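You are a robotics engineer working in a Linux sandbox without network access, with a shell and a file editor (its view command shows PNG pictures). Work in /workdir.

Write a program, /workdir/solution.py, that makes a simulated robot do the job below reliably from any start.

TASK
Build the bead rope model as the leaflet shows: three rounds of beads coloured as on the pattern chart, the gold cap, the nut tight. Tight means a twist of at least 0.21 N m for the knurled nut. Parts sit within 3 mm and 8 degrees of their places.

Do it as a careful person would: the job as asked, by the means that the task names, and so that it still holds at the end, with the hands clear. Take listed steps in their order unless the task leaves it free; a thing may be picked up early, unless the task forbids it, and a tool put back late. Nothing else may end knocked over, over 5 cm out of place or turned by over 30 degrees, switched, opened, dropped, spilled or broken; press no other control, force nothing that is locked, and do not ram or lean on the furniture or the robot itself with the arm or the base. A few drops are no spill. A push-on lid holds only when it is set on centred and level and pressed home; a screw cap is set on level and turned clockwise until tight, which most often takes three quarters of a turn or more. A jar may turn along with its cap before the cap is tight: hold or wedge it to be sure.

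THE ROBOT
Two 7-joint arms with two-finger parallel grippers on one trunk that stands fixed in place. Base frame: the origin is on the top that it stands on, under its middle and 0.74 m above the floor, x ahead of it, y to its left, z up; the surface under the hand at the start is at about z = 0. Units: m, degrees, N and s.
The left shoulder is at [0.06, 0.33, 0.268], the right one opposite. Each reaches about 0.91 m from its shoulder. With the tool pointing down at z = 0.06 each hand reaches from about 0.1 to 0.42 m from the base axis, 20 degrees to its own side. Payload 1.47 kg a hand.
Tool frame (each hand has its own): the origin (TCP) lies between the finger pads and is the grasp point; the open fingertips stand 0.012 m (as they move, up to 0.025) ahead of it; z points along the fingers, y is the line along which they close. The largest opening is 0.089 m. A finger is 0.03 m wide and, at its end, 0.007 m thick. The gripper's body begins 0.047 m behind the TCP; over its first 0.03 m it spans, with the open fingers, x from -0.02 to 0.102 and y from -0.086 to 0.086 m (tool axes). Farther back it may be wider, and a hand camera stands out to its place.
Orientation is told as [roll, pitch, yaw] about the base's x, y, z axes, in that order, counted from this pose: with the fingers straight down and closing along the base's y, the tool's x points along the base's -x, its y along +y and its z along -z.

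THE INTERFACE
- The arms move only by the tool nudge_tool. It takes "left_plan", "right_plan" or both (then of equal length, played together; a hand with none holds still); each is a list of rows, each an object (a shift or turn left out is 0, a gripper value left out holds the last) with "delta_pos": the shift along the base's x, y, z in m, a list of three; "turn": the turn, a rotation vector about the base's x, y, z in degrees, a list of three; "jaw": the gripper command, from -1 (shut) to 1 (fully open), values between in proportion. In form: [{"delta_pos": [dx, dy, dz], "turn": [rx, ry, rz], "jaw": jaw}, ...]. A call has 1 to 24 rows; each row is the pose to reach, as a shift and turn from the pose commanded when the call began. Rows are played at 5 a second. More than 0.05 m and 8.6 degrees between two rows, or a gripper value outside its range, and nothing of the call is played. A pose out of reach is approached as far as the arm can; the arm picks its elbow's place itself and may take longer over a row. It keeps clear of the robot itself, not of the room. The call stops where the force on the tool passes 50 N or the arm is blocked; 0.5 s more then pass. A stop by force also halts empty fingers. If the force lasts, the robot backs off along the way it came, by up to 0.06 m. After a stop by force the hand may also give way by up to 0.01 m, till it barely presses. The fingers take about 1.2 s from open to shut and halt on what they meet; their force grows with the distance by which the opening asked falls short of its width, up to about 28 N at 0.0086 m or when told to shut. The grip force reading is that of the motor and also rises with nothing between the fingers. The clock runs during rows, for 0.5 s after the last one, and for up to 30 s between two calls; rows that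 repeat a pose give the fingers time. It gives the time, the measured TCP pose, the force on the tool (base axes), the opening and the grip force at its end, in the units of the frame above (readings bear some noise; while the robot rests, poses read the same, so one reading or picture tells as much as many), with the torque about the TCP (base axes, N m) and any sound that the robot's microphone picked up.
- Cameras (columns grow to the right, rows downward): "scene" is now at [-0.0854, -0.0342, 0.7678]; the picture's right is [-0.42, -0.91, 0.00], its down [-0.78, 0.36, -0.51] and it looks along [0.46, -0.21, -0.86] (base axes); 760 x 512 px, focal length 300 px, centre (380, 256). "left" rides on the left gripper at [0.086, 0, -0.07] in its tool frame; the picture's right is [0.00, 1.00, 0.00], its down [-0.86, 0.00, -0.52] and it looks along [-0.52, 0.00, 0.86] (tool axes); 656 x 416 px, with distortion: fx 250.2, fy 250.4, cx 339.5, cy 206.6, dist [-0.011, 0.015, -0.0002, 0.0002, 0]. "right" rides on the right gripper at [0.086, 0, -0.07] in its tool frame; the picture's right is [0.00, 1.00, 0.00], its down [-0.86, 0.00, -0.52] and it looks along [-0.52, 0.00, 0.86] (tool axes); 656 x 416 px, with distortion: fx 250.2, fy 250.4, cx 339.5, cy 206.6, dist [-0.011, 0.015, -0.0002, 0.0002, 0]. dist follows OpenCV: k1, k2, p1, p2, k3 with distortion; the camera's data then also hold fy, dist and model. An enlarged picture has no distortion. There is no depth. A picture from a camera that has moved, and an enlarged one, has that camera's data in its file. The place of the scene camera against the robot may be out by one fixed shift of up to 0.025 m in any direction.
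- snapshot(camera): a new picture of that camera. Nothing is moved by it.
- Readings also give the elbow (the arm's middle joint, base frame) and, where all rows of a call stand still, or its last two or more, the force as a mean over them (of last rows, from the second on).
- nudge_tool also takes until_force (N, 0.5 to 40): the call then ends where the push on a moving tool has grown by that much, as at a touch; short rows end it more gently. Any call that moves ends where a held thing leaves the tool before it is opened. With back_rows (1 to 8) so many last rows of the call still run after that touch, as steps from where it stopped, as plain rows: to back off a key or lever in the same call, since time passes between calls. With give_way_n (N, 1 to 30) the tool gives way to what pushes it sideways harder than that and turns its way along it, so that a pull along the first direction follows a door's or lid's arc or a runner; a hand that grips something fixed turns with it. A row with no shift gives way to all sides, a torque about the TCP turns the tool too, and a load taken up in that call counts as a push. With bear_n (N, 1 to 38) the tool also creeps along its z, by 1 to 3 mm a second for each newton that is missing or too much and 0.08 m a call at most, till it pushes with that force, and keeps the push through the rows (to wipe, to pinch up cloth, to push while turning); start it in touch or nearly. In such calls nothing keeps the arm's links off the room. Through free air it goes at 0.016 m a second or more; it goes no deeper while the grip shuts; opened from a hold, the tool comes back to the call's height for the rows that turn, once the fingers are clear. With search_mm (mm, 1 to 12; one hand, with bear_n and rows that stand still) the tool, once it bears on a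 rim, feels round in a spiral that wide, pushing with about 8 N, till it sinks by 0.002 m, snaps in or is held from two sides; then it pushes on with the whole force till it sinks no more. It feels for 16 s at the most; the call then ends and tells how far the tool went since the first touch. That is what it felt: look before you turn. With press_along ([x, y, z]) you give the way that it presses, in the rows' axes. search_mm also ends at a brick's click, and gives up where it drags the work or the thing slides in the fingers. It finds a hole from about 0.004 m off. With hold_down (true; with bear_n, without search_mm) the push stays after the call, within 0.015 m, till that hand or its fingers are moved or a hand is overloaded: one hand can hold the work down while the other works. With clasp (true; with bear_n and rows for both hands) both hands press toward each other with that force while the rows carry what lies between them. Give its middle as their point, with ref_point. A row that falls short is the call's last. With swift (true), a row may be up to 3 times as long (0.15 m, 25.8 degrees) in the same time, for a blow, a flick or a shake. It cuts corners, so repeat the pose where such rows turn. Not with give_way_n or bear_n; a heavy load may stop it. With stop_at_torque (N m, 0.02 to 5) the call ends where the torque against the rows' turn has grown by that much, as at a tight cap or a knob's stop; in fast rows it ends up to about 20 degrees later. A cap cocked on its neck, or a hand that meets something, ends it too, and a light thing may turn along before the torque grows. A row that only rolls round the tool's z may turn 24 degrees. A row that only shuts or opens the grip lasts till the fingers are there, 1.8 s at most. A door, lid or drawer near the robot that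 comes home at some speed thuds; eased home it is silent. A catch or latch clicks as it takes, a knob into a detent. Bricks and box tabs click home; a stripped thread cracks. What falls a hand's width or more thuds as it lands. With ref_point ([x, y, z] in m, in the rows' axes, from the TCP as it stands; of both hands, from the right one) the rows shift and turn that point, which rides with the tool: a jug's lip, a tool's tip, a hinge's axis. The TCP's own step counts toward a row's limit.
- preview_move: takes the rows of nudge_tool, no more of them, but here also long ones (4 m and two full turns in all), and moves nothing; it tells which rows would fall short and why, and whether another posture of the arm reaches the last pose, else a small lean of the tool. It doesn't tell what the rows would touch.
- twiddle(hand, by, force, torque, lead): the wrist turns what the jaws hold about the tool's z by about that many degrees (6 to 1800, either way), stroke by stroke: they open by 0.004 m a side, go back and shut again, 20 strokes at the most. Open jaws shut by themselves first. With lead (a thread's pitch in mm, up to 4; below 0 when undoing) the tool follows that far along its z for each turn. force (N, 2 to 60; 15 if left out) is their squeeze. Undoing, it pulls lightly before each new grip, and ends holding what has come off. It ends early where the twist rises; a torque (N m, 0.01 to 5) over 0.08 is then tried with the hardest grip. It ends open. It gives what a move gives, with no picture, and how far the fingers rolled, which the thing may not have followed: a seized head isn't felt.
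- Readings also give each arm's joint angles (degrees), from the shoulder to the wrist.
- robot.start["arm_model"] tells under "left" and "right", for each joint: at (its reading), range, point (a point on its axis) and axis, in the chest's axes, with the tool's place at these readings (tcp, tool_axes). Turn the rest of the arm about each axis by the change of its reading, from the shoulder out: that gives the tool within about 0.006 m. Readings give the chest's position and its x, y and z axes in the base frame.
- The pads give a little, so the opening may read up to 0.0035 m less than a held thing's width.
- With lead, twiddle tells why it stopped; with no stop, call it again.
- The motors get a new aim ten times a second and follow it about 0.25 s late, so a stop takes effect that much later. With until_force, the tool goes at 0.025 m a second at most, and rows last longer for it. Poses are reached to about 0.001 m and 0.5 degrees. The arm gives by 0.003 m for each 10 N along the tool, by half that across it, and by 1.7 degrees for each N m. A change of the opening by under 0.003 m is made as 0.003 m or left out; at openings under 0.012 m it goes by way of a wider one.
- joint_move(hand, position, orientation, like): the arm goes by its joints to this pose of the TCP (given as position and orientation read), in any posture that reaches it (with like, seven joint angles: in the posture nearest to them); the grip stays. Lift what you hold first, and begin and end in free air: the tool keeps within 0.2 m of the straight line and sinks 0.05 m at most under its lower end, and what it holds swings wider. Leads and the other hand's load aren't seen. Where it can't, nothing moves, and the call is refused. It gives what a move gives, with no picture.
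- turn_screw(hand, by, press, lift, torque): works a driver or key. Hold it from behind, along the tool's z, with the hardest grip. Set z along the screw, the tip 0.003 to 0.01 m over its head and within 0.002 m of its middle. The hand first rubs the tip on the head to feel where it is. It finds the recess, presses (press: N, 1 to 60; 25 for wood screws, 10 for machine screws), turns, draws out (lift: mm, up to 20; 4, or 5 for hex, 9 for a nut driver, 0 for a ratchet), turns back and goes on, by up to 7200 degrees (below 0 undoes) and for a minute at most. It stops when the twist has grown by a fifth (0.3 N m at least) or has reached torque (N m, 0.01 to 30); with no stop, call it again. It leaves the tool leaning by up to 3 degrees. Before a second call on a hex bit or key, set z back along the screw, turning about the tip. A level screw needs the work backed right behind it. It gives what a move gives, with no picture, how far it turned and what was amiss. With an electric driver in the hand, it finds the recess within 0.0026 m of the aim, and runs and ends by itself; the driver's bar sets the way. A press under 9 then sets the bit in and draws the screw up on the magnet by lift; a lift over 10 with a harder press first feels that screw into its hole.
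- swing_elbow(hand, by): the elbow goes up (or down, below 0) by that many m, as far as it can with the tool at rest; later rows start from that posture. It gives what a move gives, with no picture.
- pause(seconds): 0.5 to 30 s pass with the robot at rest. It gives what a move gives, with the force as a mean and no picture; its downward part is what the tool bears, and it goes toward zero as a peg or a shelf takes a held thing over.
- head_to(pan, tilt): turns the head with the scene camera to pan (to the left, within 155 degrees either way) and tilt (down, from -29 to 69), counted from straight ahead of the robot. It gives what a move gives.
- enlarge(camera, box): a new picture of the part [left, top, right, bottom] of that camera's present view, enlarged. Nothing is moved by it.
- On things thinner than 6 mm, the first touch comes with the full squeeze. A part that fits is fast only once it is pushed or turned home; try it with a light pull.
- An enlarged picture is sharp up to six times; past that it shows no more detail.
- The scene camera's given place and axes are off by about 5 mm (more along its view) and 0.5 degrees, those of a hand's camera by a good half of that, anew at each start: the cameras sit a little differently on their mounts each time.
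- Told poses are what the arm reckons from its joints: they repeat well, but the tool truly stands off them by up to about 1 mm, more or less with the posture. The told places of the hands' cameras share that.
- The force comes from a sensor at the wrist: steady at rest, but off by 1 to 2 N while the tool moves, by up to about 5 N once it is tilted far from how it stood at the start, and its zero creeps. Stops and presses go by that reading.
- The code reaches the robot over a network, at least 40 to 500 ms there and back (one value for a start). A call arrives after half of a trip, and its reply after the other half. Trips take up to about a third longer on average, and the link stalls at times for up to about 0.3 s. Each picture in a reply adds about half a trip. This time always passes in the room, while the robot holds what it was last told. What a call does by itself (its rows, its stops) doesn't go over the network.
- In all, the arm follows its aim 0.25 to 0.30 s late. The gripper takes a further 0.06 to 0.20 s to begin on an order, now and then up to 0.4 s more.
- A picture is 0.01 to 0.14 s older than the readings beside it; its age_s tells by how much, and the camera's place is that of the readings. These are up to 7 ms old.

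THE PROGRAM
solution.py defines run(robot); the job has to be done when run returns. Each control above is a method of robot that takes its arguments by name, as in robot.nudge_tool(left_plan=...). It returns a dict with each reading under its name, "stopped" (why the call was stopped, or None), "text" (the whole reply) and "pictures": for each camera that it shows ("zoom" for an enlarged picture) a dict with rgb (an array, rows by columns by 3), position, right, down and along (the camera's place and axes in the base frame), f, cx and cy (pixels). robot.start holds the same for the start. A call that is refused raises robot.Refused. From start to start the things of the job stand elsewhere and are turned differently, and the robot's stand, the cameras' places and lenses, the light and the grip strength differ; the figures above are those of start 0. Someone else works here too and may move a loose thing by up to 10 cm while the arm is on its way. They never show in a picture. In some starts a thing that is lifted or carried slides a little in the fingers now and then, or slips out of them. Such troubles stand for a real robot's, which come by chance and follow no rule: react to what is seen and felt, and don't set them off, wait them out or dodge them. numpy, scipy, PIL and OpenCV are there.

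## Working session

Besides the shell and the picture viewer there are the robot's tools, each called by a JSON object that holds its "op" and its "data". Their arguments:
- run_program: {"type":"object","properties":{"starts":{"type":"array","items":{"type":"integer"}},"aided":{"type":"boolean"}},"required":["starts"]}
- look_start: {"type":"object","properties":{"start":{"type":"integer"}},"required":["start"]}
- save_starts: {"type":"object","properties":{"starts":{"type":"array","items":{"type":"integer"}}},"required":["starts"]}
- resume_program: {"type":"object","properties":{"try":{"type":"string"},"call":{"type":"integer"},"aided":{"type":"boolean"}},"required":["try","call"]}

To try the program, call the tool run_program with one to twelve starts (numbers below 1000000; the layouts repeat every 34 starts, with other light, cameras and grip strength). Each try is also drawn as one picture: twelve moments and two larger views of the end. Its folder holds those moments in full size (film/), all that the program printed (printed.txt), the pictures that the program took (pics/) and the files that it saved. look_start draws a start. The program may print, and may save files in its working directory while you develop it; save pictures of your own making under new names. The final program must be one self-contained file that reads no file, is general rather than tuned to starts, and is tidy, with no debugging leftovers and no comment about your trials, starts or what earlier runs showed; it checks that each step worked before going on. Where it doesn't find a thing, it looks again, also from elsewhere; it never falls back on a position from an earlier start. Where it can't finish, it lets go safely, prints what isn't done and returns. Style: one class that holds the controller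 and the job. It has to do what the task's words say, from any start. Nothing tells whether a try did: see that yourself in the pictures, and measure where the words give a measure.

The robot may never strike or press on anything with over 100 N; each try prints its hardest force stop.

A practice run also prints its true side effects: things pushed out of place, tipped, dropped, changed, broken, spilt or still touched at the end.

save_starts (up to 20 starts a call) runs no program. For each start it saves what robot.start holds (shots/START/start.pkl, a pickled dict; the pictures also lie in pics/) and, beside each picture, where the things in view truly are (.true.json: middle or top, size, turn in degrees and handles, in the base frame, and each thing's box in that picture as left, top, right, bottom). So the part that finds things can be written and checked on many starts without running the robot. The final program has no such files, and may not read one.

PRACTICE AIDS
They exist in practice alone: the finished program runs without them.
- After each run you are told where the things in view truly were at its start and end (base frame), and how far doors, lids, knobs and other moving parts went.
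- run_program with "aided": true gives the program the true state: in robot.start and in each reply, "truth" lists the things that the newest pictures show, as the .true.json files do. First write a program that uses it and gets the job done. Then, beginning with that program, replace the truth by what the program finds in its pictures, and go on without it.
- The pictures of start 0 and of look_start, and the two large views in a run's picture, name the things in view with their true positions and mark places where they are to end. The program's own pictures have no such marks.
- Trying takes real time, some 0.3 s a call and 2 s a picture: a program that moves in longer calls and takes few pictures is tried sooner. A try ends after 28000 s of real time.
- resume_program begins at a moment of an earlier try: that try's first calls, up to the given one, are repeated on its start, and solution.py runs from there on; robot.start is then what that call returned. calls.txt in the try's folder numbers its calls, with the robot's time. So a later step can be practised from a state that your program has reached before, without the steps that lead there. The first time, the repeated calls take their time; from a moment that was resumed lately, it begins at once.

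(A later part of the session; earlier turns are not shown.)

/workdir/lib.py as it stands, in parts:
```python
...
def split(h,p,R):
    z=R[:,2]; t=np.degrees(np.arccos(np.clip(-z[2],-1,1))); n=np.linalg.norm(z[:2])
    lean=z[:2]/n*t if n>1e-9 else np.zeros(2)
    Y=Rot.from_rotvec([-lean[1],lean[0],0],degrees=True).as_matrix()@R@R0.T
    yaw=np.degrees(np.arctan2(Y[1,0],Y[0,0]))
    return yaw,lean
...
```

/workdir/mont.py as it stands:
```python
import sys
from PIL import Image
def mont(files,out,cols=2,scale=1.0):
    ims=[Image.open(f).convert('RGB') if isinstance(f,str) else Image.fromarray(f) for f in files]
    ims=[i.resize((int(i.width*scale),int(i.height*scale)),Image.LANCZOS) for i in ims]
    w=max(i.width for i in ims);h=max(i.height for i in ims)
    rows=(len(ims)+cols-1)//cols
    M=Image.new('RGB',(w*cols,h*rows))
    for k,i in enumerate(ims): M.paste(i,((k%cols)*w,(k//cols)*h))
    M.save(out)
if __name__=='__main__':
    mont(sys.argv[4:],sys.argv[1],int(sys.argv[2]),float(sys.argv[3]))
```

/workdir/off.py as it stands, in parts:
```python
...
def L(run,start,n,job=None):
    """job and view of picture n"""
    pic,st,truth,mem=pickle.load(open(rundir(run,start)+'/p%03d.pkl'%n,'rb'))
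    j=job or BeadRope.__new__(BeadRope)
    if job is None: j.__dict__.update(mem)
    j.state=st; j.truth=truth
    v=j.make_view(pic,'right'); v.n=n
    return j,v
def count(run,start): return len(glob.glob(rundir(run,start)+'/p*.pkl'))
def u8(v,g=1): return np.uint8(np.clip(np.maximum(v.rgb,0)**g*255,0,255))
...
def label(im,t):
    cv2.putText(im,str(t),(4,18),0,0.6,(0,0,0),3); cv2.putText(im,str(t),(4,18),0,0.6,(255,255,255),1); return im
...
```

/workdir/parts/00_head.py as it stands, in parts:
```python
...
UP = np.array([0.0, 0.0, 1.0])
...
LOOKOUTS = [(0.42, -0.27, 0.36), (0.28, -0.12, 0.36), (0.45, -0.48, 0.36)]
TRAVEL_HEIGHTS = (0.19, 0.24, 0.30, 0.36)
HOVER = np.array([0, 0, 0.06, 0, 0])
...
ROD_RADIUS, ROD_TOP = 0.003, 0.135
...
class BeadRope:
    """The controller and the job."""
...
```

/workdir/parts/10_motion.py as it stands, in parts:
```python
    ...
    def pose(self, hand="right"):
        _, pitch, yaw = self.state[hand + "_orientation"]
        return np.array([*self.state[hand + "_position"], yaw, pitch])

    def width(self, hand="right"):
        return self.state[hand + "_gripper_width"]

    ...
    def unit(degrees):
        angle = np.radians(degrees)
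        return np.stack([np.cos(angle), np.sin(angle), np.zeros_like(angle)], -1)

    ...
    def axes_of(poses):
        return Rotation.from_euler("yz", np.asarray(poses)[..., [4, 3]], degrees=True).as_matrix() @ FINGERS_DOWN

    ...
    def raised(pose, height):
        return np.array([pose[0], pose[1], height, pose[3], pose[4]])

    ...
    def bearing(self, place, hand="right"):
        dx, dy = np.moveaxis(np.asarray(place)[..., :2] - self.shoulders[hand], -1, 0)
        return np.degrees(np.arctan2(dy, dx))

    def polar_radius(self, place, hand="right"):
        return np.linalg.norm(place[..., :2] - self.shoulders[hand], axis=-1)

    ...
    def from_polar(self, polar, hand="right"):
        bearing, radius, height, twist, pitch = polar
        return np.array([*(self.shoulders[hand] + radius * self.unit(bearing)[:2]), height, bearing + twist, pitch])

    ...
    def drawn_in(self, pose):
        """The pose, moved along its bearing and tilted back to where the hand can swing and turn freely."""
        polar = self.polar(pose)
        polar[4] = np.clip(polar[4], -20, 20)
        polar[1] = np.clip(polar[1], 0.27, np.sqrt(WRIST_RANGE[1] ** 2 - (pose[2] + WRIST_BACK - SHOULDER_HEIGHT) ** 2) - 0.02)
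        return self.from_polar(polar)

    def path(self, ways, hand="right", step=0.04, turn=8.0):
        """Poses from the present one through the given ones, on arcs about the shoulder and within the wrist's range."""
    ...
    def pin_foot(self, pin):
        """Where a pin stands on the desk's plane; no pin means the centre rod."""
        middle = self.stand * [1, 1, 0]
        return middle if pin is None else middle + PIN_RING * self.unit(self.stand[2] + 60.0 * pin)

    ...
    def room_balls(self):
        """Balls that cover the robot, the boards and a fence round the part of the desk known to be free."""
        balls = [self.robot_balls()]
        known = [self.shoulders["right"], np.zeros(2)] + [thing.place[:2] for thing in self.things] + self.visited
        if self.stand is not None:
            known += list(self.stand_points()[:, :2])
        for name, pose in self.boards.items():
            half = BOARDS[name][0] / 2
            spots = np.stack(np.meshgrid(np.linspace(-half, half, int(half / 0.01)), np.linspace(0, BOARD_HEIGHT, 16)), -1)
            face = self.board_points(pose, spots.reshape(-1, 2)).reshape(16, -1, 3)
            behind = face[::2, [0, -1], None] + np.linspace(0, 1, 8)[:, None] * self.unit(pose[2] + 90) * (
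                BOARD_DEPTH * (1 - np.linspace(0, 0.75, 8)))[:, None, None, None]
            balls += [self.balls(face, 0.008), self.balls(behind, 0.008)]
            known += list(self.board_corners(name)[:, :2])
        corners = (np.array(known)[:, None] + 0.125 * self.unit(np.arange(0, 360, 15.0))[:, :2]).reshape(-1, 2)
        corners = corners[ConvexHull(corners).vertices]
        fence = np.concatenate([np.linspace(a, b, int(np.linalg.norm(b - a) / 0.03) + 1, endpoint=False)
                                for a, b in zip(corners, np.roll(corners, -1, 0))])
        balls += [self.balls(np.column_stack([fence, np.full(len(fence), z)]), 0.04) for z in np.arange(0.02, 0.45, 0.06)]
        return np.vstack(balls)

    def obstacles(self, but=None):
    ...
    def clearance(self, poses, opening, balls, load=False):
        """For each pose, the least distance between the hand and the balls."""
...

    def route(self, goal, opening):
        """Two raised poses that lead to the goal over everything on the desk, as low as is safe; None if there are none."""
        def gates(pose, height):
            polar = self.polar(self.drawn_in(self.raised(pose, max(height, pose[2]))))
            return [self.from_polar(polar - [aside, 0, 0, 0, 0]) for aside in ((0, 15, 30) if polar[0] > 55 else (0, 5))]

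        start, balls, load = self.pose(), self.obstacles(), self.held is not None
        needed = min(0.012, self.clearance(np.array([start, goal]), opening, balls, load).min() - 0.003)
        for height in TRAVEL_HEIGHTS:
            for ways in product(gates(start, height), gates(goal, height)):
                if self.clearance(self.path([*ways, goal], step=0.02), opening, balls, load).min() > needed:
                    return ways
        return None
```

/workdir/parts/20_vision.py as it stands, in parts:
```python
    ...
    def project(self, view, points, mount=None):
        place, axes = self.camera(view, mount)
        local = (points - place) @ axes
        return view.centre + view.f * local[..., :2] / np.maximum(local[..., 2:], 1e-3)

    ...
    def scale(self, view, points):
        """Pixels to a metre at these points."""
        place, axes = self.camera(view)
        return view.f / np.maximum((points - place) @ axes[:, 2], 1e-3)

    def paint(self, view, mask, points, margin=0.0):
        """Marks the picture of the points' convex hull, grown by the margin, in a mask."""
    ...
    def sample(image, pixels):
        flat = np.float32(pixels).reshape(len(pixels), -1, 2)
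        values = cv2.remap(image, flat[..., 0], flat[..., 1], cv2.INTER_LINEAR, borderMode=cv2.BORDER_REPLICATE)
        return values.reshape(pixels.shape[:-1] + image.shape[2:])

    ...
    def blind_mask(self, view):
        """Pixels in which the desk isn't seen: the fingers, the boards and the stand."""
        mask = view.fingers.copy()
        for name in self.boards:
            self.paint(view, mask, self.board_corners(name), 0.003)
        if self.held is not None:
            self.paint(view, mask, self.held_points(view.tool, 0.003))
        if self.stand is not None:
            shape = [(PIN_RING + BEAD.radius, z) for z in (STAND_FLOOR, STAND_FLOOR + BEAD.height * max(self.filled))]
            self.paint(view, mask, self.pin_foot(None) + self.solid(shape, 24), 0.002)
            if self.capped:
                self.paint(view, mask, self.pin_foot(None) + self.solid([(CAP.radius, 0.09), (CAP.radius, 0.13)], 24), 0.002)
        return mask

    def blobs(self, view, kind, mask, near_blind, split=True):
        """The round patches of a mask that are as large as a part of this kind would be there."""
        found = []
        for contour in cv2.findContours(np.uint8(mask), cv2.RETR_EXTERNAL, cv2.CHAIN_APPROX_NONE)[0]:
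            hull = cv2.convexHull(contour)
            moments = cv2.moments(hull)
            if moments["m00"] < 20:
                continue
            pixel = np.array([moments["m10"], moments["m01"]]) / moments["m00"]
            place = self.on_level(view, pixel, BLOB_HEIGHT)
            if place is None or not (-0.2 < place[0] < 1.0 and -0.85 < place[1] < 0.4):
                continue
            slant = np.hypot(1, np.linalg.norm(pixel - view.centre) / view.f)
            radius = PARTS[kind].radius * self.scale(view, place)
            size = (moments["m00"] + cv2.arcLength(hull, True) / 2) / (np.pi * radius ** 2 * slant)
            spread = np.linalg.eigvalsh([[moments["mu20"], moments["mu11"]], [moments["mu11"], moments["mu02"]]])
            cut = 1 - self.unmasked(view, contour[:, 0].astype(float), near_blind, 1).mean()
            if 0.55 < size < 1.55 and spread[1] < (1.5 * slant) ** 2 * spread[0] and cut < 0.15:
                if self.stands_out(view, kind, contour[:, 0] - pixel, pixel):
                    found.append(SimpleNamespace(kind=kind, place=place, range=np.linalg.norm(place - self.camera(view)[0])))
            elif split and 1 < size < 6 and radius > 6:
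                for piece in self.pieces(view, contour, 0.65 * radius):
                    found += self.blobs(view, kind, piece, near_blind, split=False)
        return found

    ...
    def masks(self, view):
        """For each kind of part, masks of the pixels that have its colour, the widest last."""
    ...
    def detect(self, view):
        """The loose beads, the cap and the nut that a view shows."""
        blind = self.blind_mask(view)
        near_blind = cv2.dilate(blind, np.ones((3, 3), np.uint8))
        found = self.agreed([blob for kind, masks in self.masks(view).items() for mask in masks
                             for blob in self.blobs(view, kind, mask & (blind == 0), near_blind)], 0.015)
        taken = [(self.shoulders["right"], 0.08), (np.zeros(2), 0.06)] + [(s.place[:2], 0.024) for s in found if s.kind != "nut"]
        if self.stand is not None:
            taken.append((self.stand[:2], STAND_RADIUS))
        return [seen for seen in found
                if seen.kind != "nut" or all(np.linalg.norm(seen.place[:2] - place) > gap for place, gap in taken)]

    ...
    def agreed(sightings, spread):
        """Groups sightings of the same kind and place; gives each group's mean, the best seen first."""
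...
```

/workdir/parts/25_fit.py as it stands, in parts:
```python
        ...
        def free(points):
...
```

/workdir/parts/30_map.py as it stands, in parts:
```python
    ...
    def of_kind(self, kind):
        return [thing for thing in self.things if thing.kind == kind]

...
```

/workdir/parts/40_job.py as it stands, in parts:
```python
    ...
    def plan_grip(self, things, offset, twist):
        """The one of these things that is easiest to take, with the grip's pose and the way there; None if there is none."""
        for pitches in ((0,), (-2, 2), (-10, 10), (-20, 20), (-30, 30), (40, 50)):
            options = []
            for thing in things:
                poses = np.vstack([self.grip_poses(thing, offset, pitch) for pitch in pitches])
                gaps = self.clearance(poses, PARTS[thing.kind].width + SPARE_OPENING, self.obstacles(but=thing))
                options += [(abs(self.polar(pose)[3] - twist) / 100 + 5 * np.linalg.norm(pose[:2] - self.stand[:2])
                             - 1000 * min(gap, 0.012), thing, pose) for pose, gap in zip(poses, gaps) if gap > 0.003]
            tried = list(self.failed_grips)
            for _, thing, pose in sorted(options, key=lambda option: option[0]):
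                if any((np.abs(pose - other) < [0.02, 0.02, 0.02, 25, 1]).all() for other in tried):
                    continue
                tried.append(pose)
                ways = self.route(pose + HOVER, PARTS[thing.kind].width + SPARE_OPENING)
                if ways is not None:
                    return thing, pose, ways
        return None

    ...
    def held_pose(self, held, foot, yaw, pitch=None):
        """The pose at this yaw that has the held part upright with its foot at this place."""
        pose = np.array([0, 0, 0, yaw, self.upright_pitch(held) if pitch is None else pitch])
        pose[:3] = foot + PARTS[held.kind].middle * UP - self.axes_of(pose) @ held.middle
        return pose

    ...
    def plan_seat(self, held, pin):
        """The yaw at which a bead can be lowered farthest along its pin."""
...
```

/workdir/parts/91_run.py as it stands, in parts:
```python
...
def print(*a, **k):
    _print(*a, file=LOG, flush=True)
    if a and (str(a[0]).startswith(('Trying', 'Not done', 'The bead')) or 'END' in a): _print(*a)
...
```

```bash
cd /workdir; cat parts/90_dev.py parts/91_run.py parts/93_drop.py; cat off.py t26.py t28.py t31.py; ls runs | tail -30
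```

```text
# ---------------- development tail
import pickle, time, traceback, copy
np.set_printoptions(precision=4, suppress=True, linewidth=200)
T0 = time.time()
class Cut(Exception): pass
class Dev(BeadRope):
    n = 0
    truth = None
    quiet = ()
    def log(self, *a):
        print('%6.1f' % self.state['time_s'], *a)
    def memory(self):
        return {k: copy.deepcopy(v) for k, v in self.__dict__.items() if k not in ('robot', 'state')}
    def order(self, control, **kw):
        r = super().order(control, **kw)
        if control == 'twiddle' or r.get('stopped') or r.get('sound') or 'short' in r['text'] or 'heard' in r['text'] or 'sound' in r['text']:
            self.log('REPLY', control, str(r.get('stopped'))[:90], r.get('sound'), '|', ' / '.join(l for l in r['text'].split('\n') if not l.startswith(('left_', 'right_j', 'right_e', 'right_o', 'right_f', 'stopped in', 'right joints', 'chest', 'time_s', 'head', 'truth')))[:600])
        return r
    def make_view(self, picture, hand='right'):
        self.n += 1
        st = {k: v for k, v in self.state.items() if k not in ('pictures', 'arm_model', 'text', 'truth')}
        pickle.dump((picture, st, self.truth, self.memory()), open('p%03d.pkl' % self.n, 'wb'))
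        v = super().make_view(picture, hand); v.n = self.n
        return v
    def true(self, name, near):
        c = [t for t in self.truth or [] if name in t['name']]
        if not c: return None
        t = min(c, key=lambda t: np.linalg.norm(np.array(t['centre']) - near))
        return np.array(t['centre']), t['yaw'], t['tilt']

class Spy:
    def __init__(self, robot):
        self._r = robot; self.start = robot.start; self.Refused = robot.Refused; self.job = None; self.count = 0
    def __getattr__(self, name):
        f = getattr(self._r, name)
        def g(**kw):
            if self.count > 2200 or time.time() - T0 > 2400: raise Cut('dev limit')
            r = f(**kw); self.count += 1
            if name in ('snapshot', 'enlarge'): self.job.truth = r.get('truth')
            return r
        return g

def wrap(name, show):
    f = getattr(BeadRope, name)
    def g(self, *a, **kw):
        r = f(self, *a, **kw)
        s = show(self, r, *a, **kw)
        if s is not None: self.log('c%d p%d' % (self.robot.count, self.n), name, s)
        return r
    setattr(Dev, name, g)
R = lambda x, k=1: None if x is None else np.round(np.asarray(x, float) * k, 1).tolist()

LOG = open('log.txt', 'w')
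_print = print
def print(*a, **k):
    _print(*a, file=LOG, flush=True)
    if a and (str(a[0]).startswith(('Trying', 'Not done', 'The bead')) or 'END' in a): _print(*a)
wrap('calibrate', lambda s, r: (R(s.mount['right'][:3], 1e3), R(np.degrees(s.mount['right'][3:])), s.stand))
wrap('survey', lambda s, r: ([''.join(c[0] for c in x) for x in s.plan], s.stand, s.boards, len(s.things)))
wrap('plan_grip', lambda s, r, *a: 'NONE' if r is None else (r[0].kind, R(r[0].place[:2], 1e3), R(s.polar(r[1])[3:]), [round(float(w[2]), 2) for w in r[2]], a[1]))
wrap('take', lambda s, r, *a: (s.width(), s.held and R(s.held.middle, 1e3)))
wrap('fit_resting', lambda s, r, v, t: 'NONE' if r is None else (round(r.share, 2), R((r.middle - t.place)[:2], 1e3), R(r.axis)))
wrap('in_reach', lambda s, r, w: None if r else (R(s.polar(w[-1])[[0,3,4]]), R(s.polar(w[-1])[1],1e3)))
def fh(s, r, v):
    p, A = s.tool(); t = s.true(s.held.kind, p + A @ s.held.middle)
    out = ['NONE'] if r is None else [round(r.share, 2), R(r.middle, 1e3), R(np.degrees(r.axis[:2]))]
    if t and np.linalg.norm(t[0] - p) < 0.04: out += ['true', R((t[0] - p) @ A, 1e3), t[2]]
    return out
wrap('fit_held', fh)
wrap('fit_stand', lambda s, r, *a, **k: 'NONE' if r is None else R(r, [1e3, 1e3, 1]))
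wrap('lower', lambda s, r, pin, yaw, h, f: (pin, R([h, r], 1e3), s.state['right_wrist_force']))
def sa(s, r, kind, middle, view):
    fit = s.fit_part(view, kind, middle, UP, np.eye(3)[[0, 1, 2, 0, 1]], [0.001, 0.001, 0.001, 2, 2], (6, 3, 2))
    return bool(r), kind, round(fit.share, 2), R(fit.middle - middle, 1e3), R(np.degrees(fit.axis[:2]))
wrap('seen_at', sa)
wrap('turn_nut', lambda s, r, d, z: (round(r, 2), R(s.pose()[:3] - s.pin_foot(None), 1e3), R(s.polar(s.pose())[3]), s.state['right_wrist_force'], s.width(), int(time.time() - T0)))
wrap('grip_nut', lambda s, r, *a: (R(s.pose()[:3] - s.pin_foot(None), 1e3), r['right_wrist_force'], r['right_ft_torque'], s.state['right_wrist_force'], s.width(), int(time.time() - T0)))
wrap('right_posture', lambda s, r: None if abs(s.state['right_joint angles'][2]) < 18 else ('LEFT', s.state['right_joint angles']))
wrap('confirm', lambda s, r, t: (r, s.filled))
for name in ('look_round', 'measure_stand', 'put_down', 'recover', 'unwind'): wrap(name, lambda s, r, *a: (len(s.things), R(s.stand, [1e3, 1e3, 1])))
def run(robot):
    spy = Spy(robot); job = spy.job = Dev(spy)
    try:
        job.build()
        job.finish()
    except Exception:
        print('Trying CRASH', traceback.format_exc(limit=-3))
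    pickle.dump(job.memory(), open('end.mem', 'wb')); job.log('END', int(time.time() - T0), 's real, calls', spy.count, job.filled, job.capped, job.nut_on, job.is_tight(), R(job.torques, 100))

LOG = open('log.txt', 'w')
_print = print
def print(*a, **k):
    _print(*a, file=LOG, flush=True)
    if a and (str(a[0]).startswith(('Trying', 'Not done', 'The bead')) or 'END' in a): _print(*a)
wrap('calibrate', lambda s, r: (R(s.mount['right'][:3], 1e3), R(np.degrees(s.mount['right'][3:])), s.stand))
wrap('survey', lambda s, r: ([''.join(c[0] for c in x) for x in s.plan], s.stand, s.boards, len(s.things)))
wrap('plan_grip', lambda s, r, *a: 'NONE' if r is None else (r[0].kind, R(r[0].place[:2], 1e3), R(s.polar(r[1])[3:]), [round(float(w[2]), 2) for w in r[2]], a[1]))
wrap('take', lambda s, r, *a: (s.width(), s.held and R(s.held.middle, 1e3)))
wrap('fit_resting', lambda s, r, v, t: 'NONE' if r is None else (round(r.share, 2), R((r.middle - t.place)[:2], 1e3), R(r.axis)))
wrap('in_reach', lambda s, r, w: None if r else (R(s.polar(w[-1])[[0,3,4]]), R(s.polar(w[-1])[1],1e3)))
def fh(s, r, v):
    p, A = s.tool(); t = s.true(s.held.kind, p + A @ s.held.middle)
    out = ['NONE'] if r is None else [round(r.share, 2), R(r.middle, 1e3), R(np.degrees(r.axis[:2]))]
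    if t and np.linalg.norm(t[0] - p) < 0.04: out += ['true', R((t[0] - p) @ A, 1e3), t[2]]
    return out
wrap('fit_held', fh)
wrap('fit_stand', lambda s, r, *a, **k: 'NONE' if r is None else R(r, [1e3, 1e3, 1]))
wrap('lower', lambda s, r, pin, yaw, h, f: (pin, R([h, r], 1e3), s.state['right_wrist_force']))
def sa(s, r, kind, middle, view):
    fit = s.fit_part(view, kind, middle, UP, np.eye(3)[[0, 1, 2, 0, 1]], [0.001, 0.001, 0.001, 2, 2], (6, 3, 2))
    return bool(r), kind, round(fit.share, 2), R(fit.middle - middle, 1e3), R(np.degrees(fit.axis[:2]))
wrap('seen_at', sa)
wrap('turn_nut', lambda s, r, d, z: (round(r, 2), R(s.pose()[:3] - s.pin_foot(None), 1e3), R(s.polar(s.pose())[3]), s.state['right_wrist_force'], s.width(), int(time.time() - T0)))
wrap('grip_nut', lambda s, r, *a: (R(s.pose()[:3] - s.pin_foot(None), 1e3), r['right_wrist_force'], r['right_ft_torque'], s.state['right_wrist_force'], s.width(), int(time.time() - T0)))
wrap('right_posture', lambda s, r: None if abs(s.state['right_joint angles'][2]) < 18 else ('LEFT', s.state['right_joint angles']))
wrap('confirm', lambda s, r, t: (r, s.filled))
for name in ('look_round', 'measure_stand', 'put_down', 'recover', 'unwind'): wrap(name, lambda s, r, *a: (len(s.things), R(s.stand, [1e3, 1e3, 1])))
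wrap('plan_rest', lambda s, r: (R(r[:3], 1e3), R(s.polar(r)[3:]), R(s.upright_pitch(s.held)), R(s.held.axis, 10)))
class Drop(Dev):
    dropped = None
    def memory(self):
        m = super().memory(); m.pop('rng', None); return m
    def fetch(self, kind, pin):
        super().fetch(kind, pin)
        if self.dropped is None: self.dropped = set(); self.rng = np.random.default_rng(int(self.stand[0] * 1e6))
        key = kind if pin is None else sum(self.filled)
        if self.held is None or self.is_askew(self.held) or key in self.dropped or key not in (1, 3, 6, 9, 13, 16, 'nut'): return
        self.dropped.add(key)
        balls = self.obstacles()
        for _ in range(100):
            spot = self.pin_foot(None) + self.rng.uniform(0.085, 0.12) * self.unit(self.rng.uniform(0, 360))
            if self.clearance([np.array([spot[0], spot[1], 0.03, 0, 0])], 0.089, self.room_balls())[0] < 0.02: continue
            if min([1] + [np.linalg.norm(t.place[:2] - spot[:2]) for t in self.things]) < 0.05 or self.polar_radius(spot) > 0.58: continue
            pose = np.array([spot[0], spot[1], 0.19, self.bearing(spot) + self.rng.uniform(30, 120), self.rng.uniform(5, 25)])
            if len(self.workable(pose[None])) and self.clearance([pose], 0.05, balls)[0] > 0.02 and self.route(pose, 0.05) is not None: break
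        else: return
        self.travel(pose)
        self.set_opening(0.05); self.move(pose * [1, 1, 1, 1, 0]) if 0 else None; self.set_opening(GRIP_OPENING)
        self.go(pose * [1, 1, 1, 1, 0])
        raise RuntimeError('TEST DROP %s %s' % (kind, key))
def run(robot):
    spy = Spy(robot); job = spy.job = Drop(spy)
    try:
        job.build()
        job.finish()
    except Exception:
        print('Trying CRASH', traceback.format_exc(limit=-3))
    pickle.dump(job.memory(), open('end.mem', 'wb')); job.log('END', int(time.time() - T0), 's real, calls', spy.count, job.filled, job.capped, job.nut_on, job.is_tight(), R(job.torques, 100))
import numpy as np, cv2, time, json, pickle, glob, copy, sys
from mont import mont
exec(''.join(open(f).read() for f in sorted(glob.glob('/workdir/parts/[0-8]*.py'))))
np.set_printoptions(precision=4,suppress=True,linewidth=200)
def rundir(run,start): return '/workdir/runs/%03d_start%d'%(run,start)
def L(run,start,n,job=None):
    """job and view of picture n"""
    pic,st,truth,mem=pickle.load(open(rundir(run,start)+'/p%03d.pkl'%n,'rb'))
    j=job or BeadRope.__new__(BeadRope)
    if job is None: j.__dict__.update(mem)
    j.state=st; j.truth=truth
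    v=j.make_view(pic,'right'); v.n=n
    return j,v
def count(run,start): return len(glob.glob(rundir(run,start)+'/p*.pkl'))
def u8(v,g=1): return np.uint8(np.clip(np.maximum(v.rgb,0)**g*255,0,255))
def dots(im,P,c=(0,0,255),r=1):
    for p in np.reshape(P,(-1,2)):
        if abs(p).max()<3000: cv2.circle(im,(int(round(p[0])),int(round(p[1]))),r,c,-1)
    return im
def label(im,t):
    cv2.putText(im,str(t),(4,18),0,0.6,(0,0,0),3); cv2.putText(im,str(t),(4,18),0,0.6,(255,255,255),1); return im
R=lambda x,k=1: None if x is None else np.round(np.asarray(x,float)*k,1).tolist()
from off import *
run,start,n0,n1=map(int,sys.argv[1:5]); P=np.array([float(sys.argv[5]),float(sys.argv[6]),0.013]); kind=sys.argv[7]
ims=[]
for n in range(n0,n1+1):
    j,v=L(run,start,n); c=j.project(v,P)
    if not j.unmasked(v,c,v.fingers*0): continue
    r=0.06*j.scale(v,P); M=np.array([[110/r,0,110-c[0]*110/r],[0,110/r,110-c[1]*110/r]])
    im=cv2.warpAffine(u8(v,0.9),M,(220,220),flags=cv2.INTER_CUBIC)
    for mask,col in ((j.blind_mask(v),(255,0,0)),(np.uint8(j.masks(v)[kind][-1]),(0,255,0))):
        m=cv2.warpAffine(mask,M,(220,220),flags=cv2.INTER_NEAREST)
        cv2.drawContours(im,cv2.findContours(m,cv2.RETR_LIST,cv2.CHAIN_APPROX_NONE)[0],-1,col,1)
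    d=[s for s in j.detect(v) if np.linalg.norm(s.place-P)<0.03]
    ims.append(label(im,'%d %s'%(n,[s.kind for s in d])))
ims=ims[:18]
mont(ims,sys.argv[8],6,1)
# offline: grips + routes for beads round the mast, the column, the stand and far out
from off import *
run,start,n=map(int,sys.argv[1:4])
j,v=L(run,start,n); j.not_found=0
j.things=[]; S=900
im=np.full((1000,1100,3),255,np.uint8)
px=lambda p:(int((0.3-p[1])*S+50),int((0.9-p[0])*S+50))
for b in j.obstacles():
    if b[2]<0.04: cv2.circle(im,px(b),max(1,int(b[3]*S)),(180,180,180),1)
rng=np.random.default_rng(0)
pts=[np.array([0,0,0])+r*j.unit(a) for r in (0.075,0.09,0.11) for a in np.arange(-100,60,20.)]+[np.array([0.06,-0.33,0])+r*j.unit(a) for r in (0.095,0.12,0.2) for a in np.arange(-30,120,30.)]
pts+=[j.pin_foot(None)+r*j.unit(a) for r in (0.083,0.11) for a in np.arange(0,360,30.)]+[np.array([0.06,-0.33,0])+r*j.unit(a) for r in (0.72,0.77,0.8) for a in (-20.,-10.)]
for p in pts:
    for k,axis in enumerate((UP,j.unit(rng.uniform(0,360)))):
        t=SimpleNamespace(kind='pink',place=p+0.012*UP,axis=axis); j.things=[t]; j.failed_grips=[]; j.held=None
        r=j.plan_grip([t],0.005,180)
        c=(255,0,0) if r is None else (0,160,0)
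        q=np.array(px(p))+[12*k-6,0]
        cv2.circle(im,tuple(map(int,q)),5,c,-1)
        if r is not None and r[1][4]: cv2.putText(im,'%d'%r[1][4],(int(q[0])-12+10*k,int(q[1])+16-24*k),0,0.35,(0,0,0),1)
cv2.imwrite('v/a.png',im[...,::-1])
from off import *
j,v=L(24,7,212)
t=j.of_kind('pink')[0]; print(t.place,t.axis,j.pose(),j.polar(j.pose()))
for pitch in (0,-10,10,-20,20,-30,30):
    P=j.grip_poses(t,0.005,pitch); g=j.clearance(P,BEAD.width+SPARE_OPENING,j.obstacles(but=t))
    print(pitch,[(int(round(j.polar(p)[3])),round(x*1e3), j.route(p+HOVER,0.044) is not None) for p,x in zip(P,g) if x>-0.012])
def why(j,goal,opening):
    start, balls, load = j.pose(), j.obstacles(), j.held is not None
    print('ends',j.clearance(np.array([start, goal]), opening, balls, load))
    for h in TRAVEL_HEIGHTS:
        ways=[j.drawn_in(j.raised(p,max(h,p[2]))) for p in (start,goal)]
        P=j.path([*ways,goal],step=0.02); g=j.clearance(P,opening,balls,load); k=g.argmin()
        gb=[j.clearance(P[k:k+1],opening,b[None],load)[0] for b in balls]
        print(h,g.min().round(4),k,len(P),j.polar(P[k]),P[k],balls[np.argmin(gb)])
P=j.grip_poses(t,0.005,-10); why(j,P[len(P)//2]+HOVER,0.044)
j,v=L(24,11,148)
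yaw=j.plan_seat(j.held,2); print(j.held,j.filled,j.polar(j.pose()))
why(j,j.held_pose(j.held, j.pin_foot(2) + (ROD_TOP + 0.025) * UP, yaw),j.width())
019_start8
020_start1
020_start10
020_start2
020_start5
020_start6
020_start7
020_start9
021_start10
021_start11
021_start12
021_start14
021_start15
021_start16
021_start18
021_start7
022_start11
022_start13
022_start17
022_start19
022_start3
022_start7
023_start0
024_start11
024_start13
024_start17
024_start19
024_start3
024_start7
025_start17
```

```bash
cd /workdir; ls shots; python3 - <<'E'
import cv2,glob,numpy as np
from mont import mont
ims=[]
for s in sorted(int(d.split('/')[-1]) for d in glob.glob('shots/*')):
    f=glob.glob('shots/%d/pics/*scene.png'%s)
    if not f: continue
    im=cv2.imread(f[0])[...,::-1].copy(); cv2.putText(im,str(s),(5,40),0,1.4,(255,0,0),3)
    ims.append(cv2.resize(im,None,fx=0.5,fy=0.5,interpolation=cv2.INTER_AREA))
mont(ims,'v/a.png',5,1)
E
python3 t31.py
```

```text
0
1
10
11
12
13
14
15
16
17
18
19
2
3
4
5
6
7
8
9
[ 0.165  -0.4855  0.012 ] [0. 0. 1.] [  0.4325  -0.2253   0.2002 -46.1     -1.5   ] [ 15.6993   0.3869   0.2002 298.2007  -1.5   ]
0 []
-10 [(190, -6, False), (200, 6, False), (210, 16, False), (220, 19, False), (230, 19, False)]
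10 [(20, 6, False), (30, 16, False), (40, 9, False), (50, 1, False)]
-20 [(200, -11, False), (210, 9, False), (220, 19, False), (230, 22, False), (239, 23, False), (249, 25, False), (259, 25, False)]
20 [(20, -11, False), (30, 9, False), (40, 19, False), (50, 12, False), (59, 9, False), (69, 4, False), (79, 3, False)]
-30 [(209, -4, False), (219, 18, False), (229, 23, False), (239, 25, False), (248, 25, False), (258, 25, False), (268, 25, False)]
30 [(29, -4, False), (39, 18, False), (49, 23, False), (59, 21, False), (68, 20, False), (78, 19, False), (88, 19, False)]
ends [ 0.025  -0.0186]
0.19 -0.04 24 33 [-53.0945   0.2747   0.1904 184.728   -9.66  ] [  0.2249  -0.5496   0.1904 131.6335  -9.66  ] [ 0.2191 -0.6253  0.32    0.04  ]
0.24 -0.04 25 36 [-53.0945   0.2747   0.24   184.728   -9.66  ] [  0.2249  -0.5496   0.24   131.6335  -9.66  ] [ 0.2191 -0.6253  0.32    0.04  ]
0.3 -0.04 28 42 [-53.0945   0.2747   0.3    184.728   -9.66  ] [  0.2249  -0.5496   0.3    131.6335  -9.66  ] [ 0.2191 -0.6253  0.38    0.04  ]
0.36 -0.04 31 48 [-53.0945   0.2747   0.36   184.728   -9.66  ] [  0.2249  -0.5496   0.36   131.6335  -9.66  ] [ 0.2191 -0.6253  0.44    0.04  ]
namespace(kind='pink', middle=array([-0.005 ,  0.    ,  0.0175]), axis=array([-0.0058, -0.0053, -1.    ])) [3, 2, 2, 2, 2, 2] [-23.8619   0.4163   0.1999  30.0619   0.    ]
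ends [0.0167 0.025 ]
0.19 0.0113 3 37 [-20.4738   0.4172   0.1991  50.5508  -0.0284] [ 0.4509 -0.4759  0.1991 30.0771 -0.0284] [ 0.3511 -0.5976  0.32    0.04  ]
0.24 0.0113 5 41 [-20.4738   0.4172   0.24    50.5508  -0.0284] [ 0.4509 -0.4759  0.24   30.0771 -0.0284] [ 0.3511 -0.5976  0.32    0.04  ]
0.3 0.0113 8 47 [-20.4738   0.4172   0.3     50.5508  -0.0284] [ 0.4509 -0.4759  0.3    30.0771 -0.0284] [ 0.3511 -0.5976  0.38    0.04  ]
0.36 0.0113 11 53 [-20.4738   0.4172   0.36    50.5508  -0.0284] [ 0.4509 -0.4759  0.36   30.0771 -0.0284] [ 0.3511 -0.5976  0.44    0.04  ]
```

View /workdir/v/a.png

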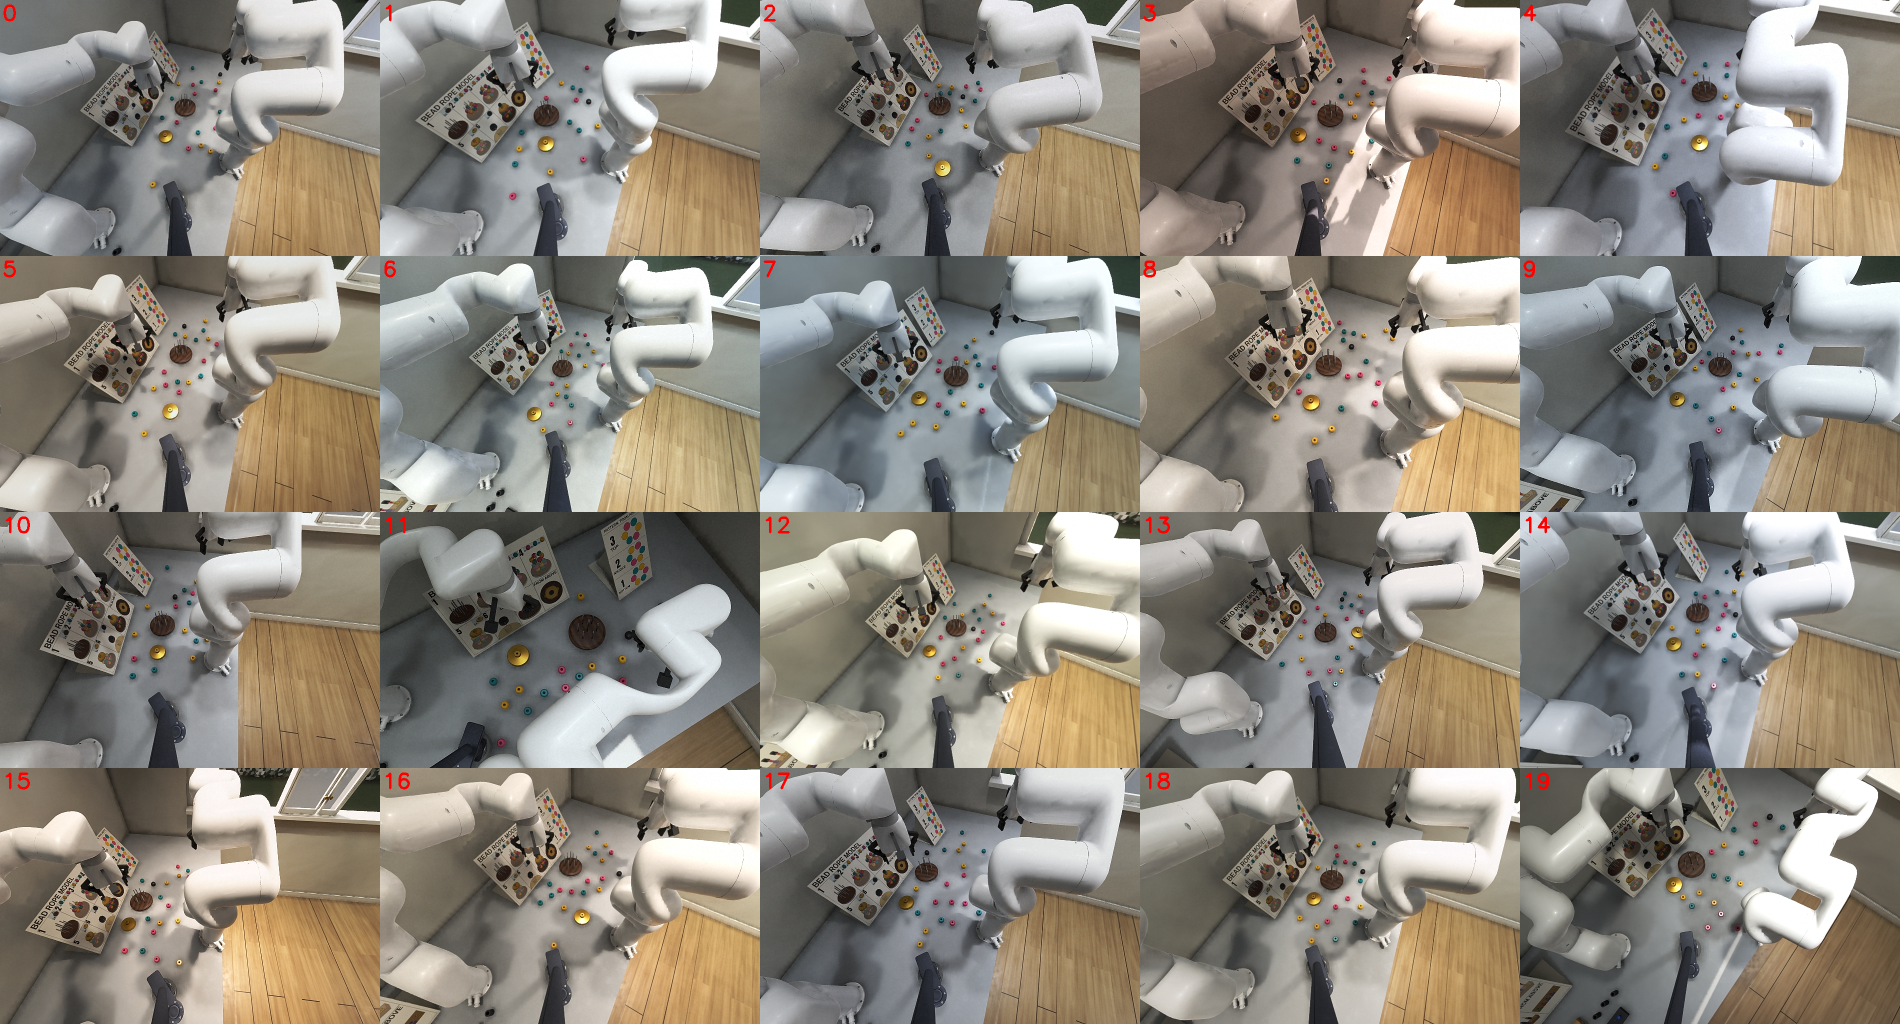

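```bash
cd /workdir; rm -f v/a.png; grep -n "TEST DROP\|Trying\|look_round" runs/024_start19/log.txt | head -40; python3 t26.py 24 19 200 260 0.605 -0.169 teal v/a.png
```

```text
6:  61.6 c43 p15 look_round (20, [402.8, -61.3, -49.4])
23:Trying again: TEST DROP teal 1
25: 164.2 c115 p31 look_round (19, [402.5, -61.2, -49.4])
52:Trying again: TEST DROP yellow 3
92:Trying again: TEST DROP teal 6
94: 568.7 c399 p93 look_round (13, [402.7, -61.2, -49.4])
139:Trying again: TEST DROP pink 9
141: 865.4 c608 p145 look_round (10, [402.9, -61.4, -49.7])
208:Trying again: TEST DROP pink 13
210:1248.6 c876 p208 look_round (6, [402.7, -61.0, -49.4])
249:1499.1 c1051 p255 look_round (4, [403.0, -61.4, -49.6])
258:Trying again: no teal part was found within reach
260:1619.6 c1140 p286 look_round (4, [402.9, -61.4, -49.4])
269:Trying again: no teal part was found within reach
271:1741.9 c1230 p317 look_round (4, [402.4, -61.5, -49.5])
280:Trying again: no teal part was found within reach
282:1864.7 c1320 p348 look_round (4, [402.9, -61.5, -49.4])
291:Trying again: no teal part was found within reach
293:1989.8 c1411 p379 look_round (4, [402.7, -61.7, -49.4])
302:Trying again: no teal part was found within reach
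304:2112.4 c1501 p410 look_round (4, [402.6, -61.5, -49.4])
313:Trying again: no teal part was found within reach
315:2233.7 c1591 p441 look_round (4, [402.4, -61.3, -49.4])
324:Trying again: no teal part was found within reach
326:2355.3 c1681 p472 look_round (4, [402.8, -61.5, -49.4])
335:Trying again: no teal part was found within reach
337:2479.0 c1771 p503 look_round (4, [402.6, -61.6, -49.5])
346:Trying again: no teal part was found within reach
348:2600.7 c1861 p534 look_round (4, [402.5, -61.7, -49.5])
357:Trying again: no teal part was found within reach
359:2722.9 c1950 p565 look_round (4, [402.6, -61.9, -49.4])
368:Trying again: no teal part was found within reach
370:2845.7 c2040 p596 look_round (4, [402.6, -61.7, -49.5])
379:Trying again: no teal part was found within reach
381:2967.0 c2130 p627 look_round (4, [402.5, -61.4, -49.5])
390:Trying again: no teal part was found within reach
392:Trying CRASH Traceback (most recent call last):
```

View /workdir/v/a.png

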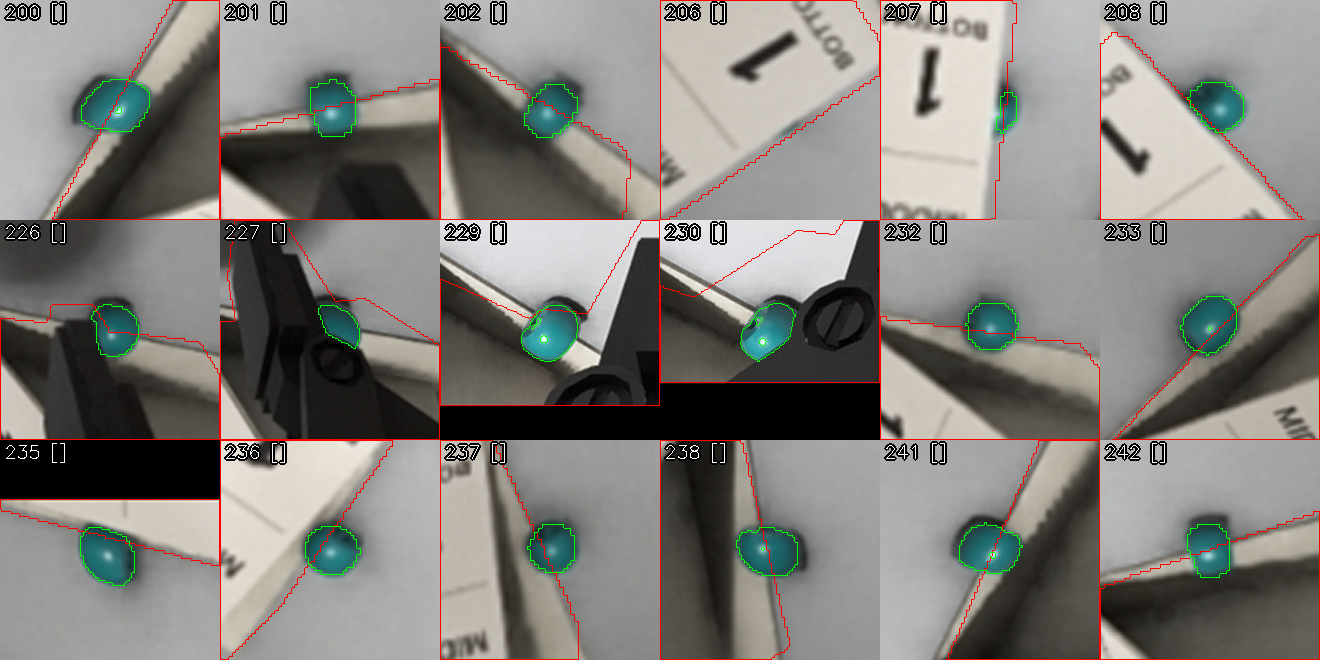

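```bash
cd /workdir; cp -r parts parts_024; cat > t32.py <<'E'
# compare detections with full-hull board mask and face-only mask
from off import *
import random
random.seed(1)
class B2(BeadRope):
    def board_corners(self,name): return BeadRope.board_corners(self,name)[:4]
ims=[];tot=0;new=0
for run,starts in ((21,(7,10,11,12,14,15,16,18)),(20,(1,2,5,6,9)),(24,(19,3,13))):
  for st in starts:
    N=count(run,st); ns=list(range(1,16))+random.sample(range(16,N),25)
    jj,_=L(run,st,20)
    for n in ns:
        j,v=L(run,st,n)
        if v.f>300: continue
        if not j.boards: j.boards=jj.boards; j.stand=jj.stand; j.mount=jj.mount
        a=j.detect(v); j.__class__=B2; b=j.detect(v); tot+=1
        for s in b:
            if not any(t.kind==s.kind and np.linalg.norm(t.place-s.place)<0.01 for t in a):
                c=j.project(v,s.place); r=0.06*j.scale(v,s.place); M=np.array([[80/r,0,80-c[0]*80/r],[0,80/r,80-c[1]*80/r]])
                ims.append(label(cv2.warpAffine(u8(v,0.9),M,(160,160),flags=cv2.INTER_CUBIC),'%s %d %d'%(s.kind[:3],st,n)))
print(tot,len(ims)); mont(ims[:60],'v/a.png',10,1)
E
rm -f v/a.png; time python3 t32.py
```

```text
334 14
real	0m21.166s
user	0m21.950s
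sys	0m2.085s
```

View /workdir/v/a.png

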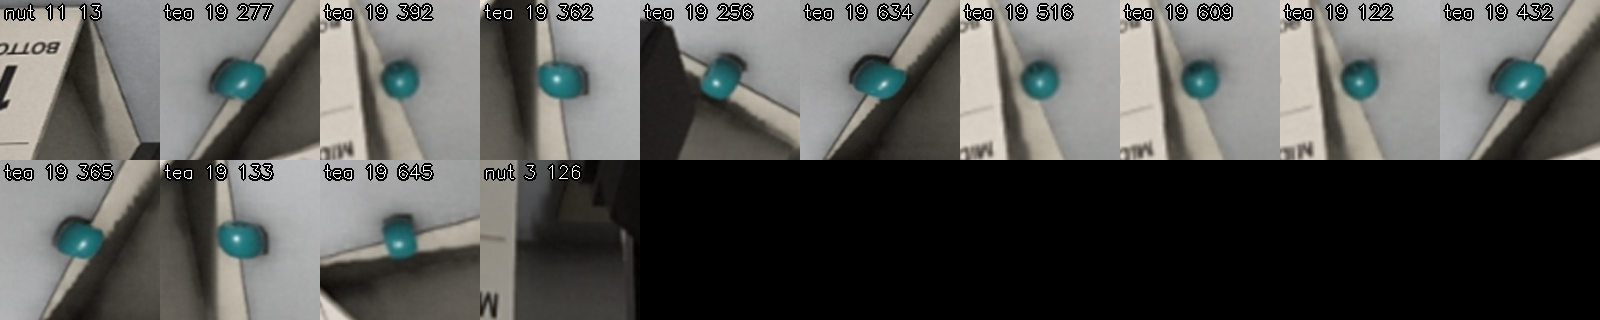

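```bash
cd /workdir; python3 - <<'E'
import re
def sub(f,a,b,n=1):
    s=open(f).read(); assert s.count(a)>=1,(f,a); 
    assert n is None or s.count(a)==n,(f,a,s.count(a))
    open(f,'w').write(s.replace(a,b))
V='parts/20_vision.py'; M='parts/10_motion.py'; J='parts/40_job.py'
sub(V,'''            self.paint(view, mask, self.board_corners(name), 0.003)
        if self.held''','''            self.paint(view, mask, self.board_corners(name)[:4], 0.003)
        if self.held''')
sub(V,'''    def blobs(self, view, kind, mask, near_blind, split=True):
        """The round patches of a mask that are as large as a part of this kind would be there."""
        found = []
        for contour in cv2.findContours(np.uint8(mask), cv2.RETR_EXTERNAL, cv2.CHAIN_APPROX_NONE)[0]:''',
'''    def blobs(self, view, kind, mask, blind, split=True):
        """The round patches of a mask that are as large as a part of this kind would be there."""
        found, near_blind = [], cv2.dilate(blind, np.ones((3, 3), np.uint8))
        for contour in cv2.findContours(np.uint8(mask & (blind == 0)), cv2.RETR_EXTERNAL, cv2.CHAIN_APPROX_NONE)[0]:''')
sub(V,'found += self.blobs(view, kind, piece, near_blind, split=False)','found += self.blobs(view, kind, piece, blind, split=False)')
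sub(V,'''        """The loose beads, the cap and the nut that a view shows."""
        blind = self.blind_mask(view)
        near_blind = cv2.dilate(blind, np.ones((3, 3), np.uint8))
        found = self.agreed([blob for kind, masks in self.masks(view).items() for mask in masks
                             for blob in self.blobs(view, kind, mask & (blind == 0), near_blind)], 0.015)''',
'''        """The loose beads, the cap and the nut that a view shows. The dark nut isn't sought in the shade under the boards."""
        blind, shaded = self.blind_mask(view), self.blind_mask(view)
        for name in self.boards:
            self.paint(view, shaded, self.board_corners(name), 0.003)
        found = self.agreed([blob for kind, masks in self.masks(view).items() for mask in masks
                             for blob in self.blobs(view, kind, mask, shaded if kind == "nut" else blind)], 0.015)''')
sub(M,'''        balls += [self.balls(np.column_stack([fence,''','''        fence = fence[self.polar_radius(fence) > FREE_RADIUS]
        balls += [self.balls(np.column_stack([fence,''')
sub(M,'''"""Balls that cover the robot, the boards and a fence round the part of the desk known to be free."""''','''"""Balls that cover the robot, the boards and, far from the arm, a fence round the part of the desk known to be free."""''')
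sub('parts/00_head.py','''TRAVEL_HEIGHTS = (0.19, 0.24, 0.30, 0.36)''','''TRAVEL_HEIGHTS, FREE_RADIUS = (0.19, 0.24, 0.30, 0.36), 0.55''')
s=open(M).read(); i=s.index('    def route(')
s=s[:i]+'''    def route(self, goal, opening):
        """Two raised poses that lead to the goal over everything on the desk, as low as is safe; None if there are none."""
        def gates(pose, height):
            polar = self.polar(self.drawn_in(self.raised(pose, max(height, pose[2]))))
            shifts = [(0, 0), (15, 0), (30, 0)] if polar[0] > 55 else [(0, 0), (5, 0), (0, 0.6 * (polar[1] - 0.35))]
            return [self.from_polar(polar - [aside, inward, 0, 0, 0]) for aside, inward in shifts]

        start, balls, load = self.pose(), self.obstacles(), self.held is not None
        needed = min(0.012, self.clearance(np.array([start, goal]), opening, balls, load).min() - 0.003)
        best, least = None, min(needed, 0.005)
        for height in TRAVEL_HEIGHTS:
            for ways in product(gates(start, height), gates(goal, height)):
                gap = self.clearance(self.path([*ways, goal], step=0.02), opening, balls, load).min()
                if gap > needed:
                    return ways
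                if gap > least:
                    best, least = ways, gap
        return best
'''
open(M,'w').write(s)
sub(J,'''                options += [(abs(self.polar(pose)[3] - twist) / 100 + 5 * np.linalg.norm(pose[:2] - self.stand[:2])
                             - 1000 * min(gap, 0.012), thing, pose) for pose, gap in zip(poses, gaps) if gap > 0.003]
''','''                options += [(effort(pose) - 1000 * min(gap, 0.012), thing, pose) for pose, gap in zip(poses, gaps) if gap > 0.003]
''')
sub(J,'''None if there is none."""
        for pitches in''','''None if there is none."""
        def effort(pose):
            sideways = self.axes_of(pose)[:, 2] @ self.unit(self.bearing(pose) + 90)
            return abs(self.polar(pose)[3] - twist) / 100 + 5 * np.linalg.norm(pose[:2] - self.stand[:2]) + 15 * abs(sideways)

        for pitches in''')
E
cat > t33.py <<'E'
from off import *
j,v=L(24,19,256); t=[s for s in j.detect(v) if s.kind=='teal' and s.place[0]>0.55][0]; print(t)
j.things.append(t); j.failed_grips=[]
def show(j,t):
    t0=time.time(); r=j.plan_grip([t],0.005,180); print(None if r is None else (j.polar(r[1]),[j.polar(w) for w in r[2]], j.clearance([r[1]],0.044,j.obstacles(but=t))), round(time.time()-t0,1))
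show(j,t)
j,v=L(24,7,212); t=j.of_kind('pink')[0]; j.failed_grips=[]; show(j,t)
j,v=L(24,11,148)
yaw=j.plan_seat(j.held,2); print(j.route(j.held_pose(j.held, j.pin_foot(2) + (ROD_TOP + 0.025) * UP, yaw),j.width()))
j,v=L(24,17,30); t=min(j.things,key=lambda t:j.polar_radius(t.place)); print(t); j.failed_grips=[]; j.held=None
for tw in (30,100,180,250,320):
    r=j.plan_grip([t],0.005,tw); print(j.polar(r[1]), j.clearance([r[1]],0.044,j.obstacles(but=t)))
E
python3 t33.py; rm -f v/a.png; time python3 t28.py 24 17 30
```

```text
namespace(kind='teal', axis=array([0., 0., 1.]), votes=1, range=np.float64(0.4021671863740238), place=array([ 0.6089, -0.1707,  0.012 ]))
None 0.1
(array([-55.9609,   0.1861,   0.0314, 180.    , -10.    ]), [array([ 15.6993,   0.3869,   0.2002, 298.2007,  -1.5   ]), array([-55.9609,   0.27  ,   0.19  , 180.    , -10.    ])], array([0.025])) 0.0
(array([ 0.4407, -0.4984,  0.1999,  6.2   ,  0.    ]), array([  0.4715,  -0.2146,   0.19  , 284.7658,  -0.3312]))
namespace(kind='teal', axis=array([0., 0., 1.]), votes=4, range=np.float64(0.49417509676078186), place=array([ 0.1582, -0.3309,  0.012 ]))
[ -0.4983   0.1038   0.0307 180.     -30.    ] [0.0193]
[ -0.4983   0.1038   0.0307 180.     -30.    ] [0.0193]
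[ -0.4983   0.1038   0.0307 180.     -30.    ] [0.0193]
[ -0.4983   0.1038   0.0307 180.     -30.    ] [0.0193]
[ -0.4983   0.1038   0.0307 180.     -30.    ] [0.0193]
real	0m11.964s
user	0m12.094s
sys	0m0.052s
```

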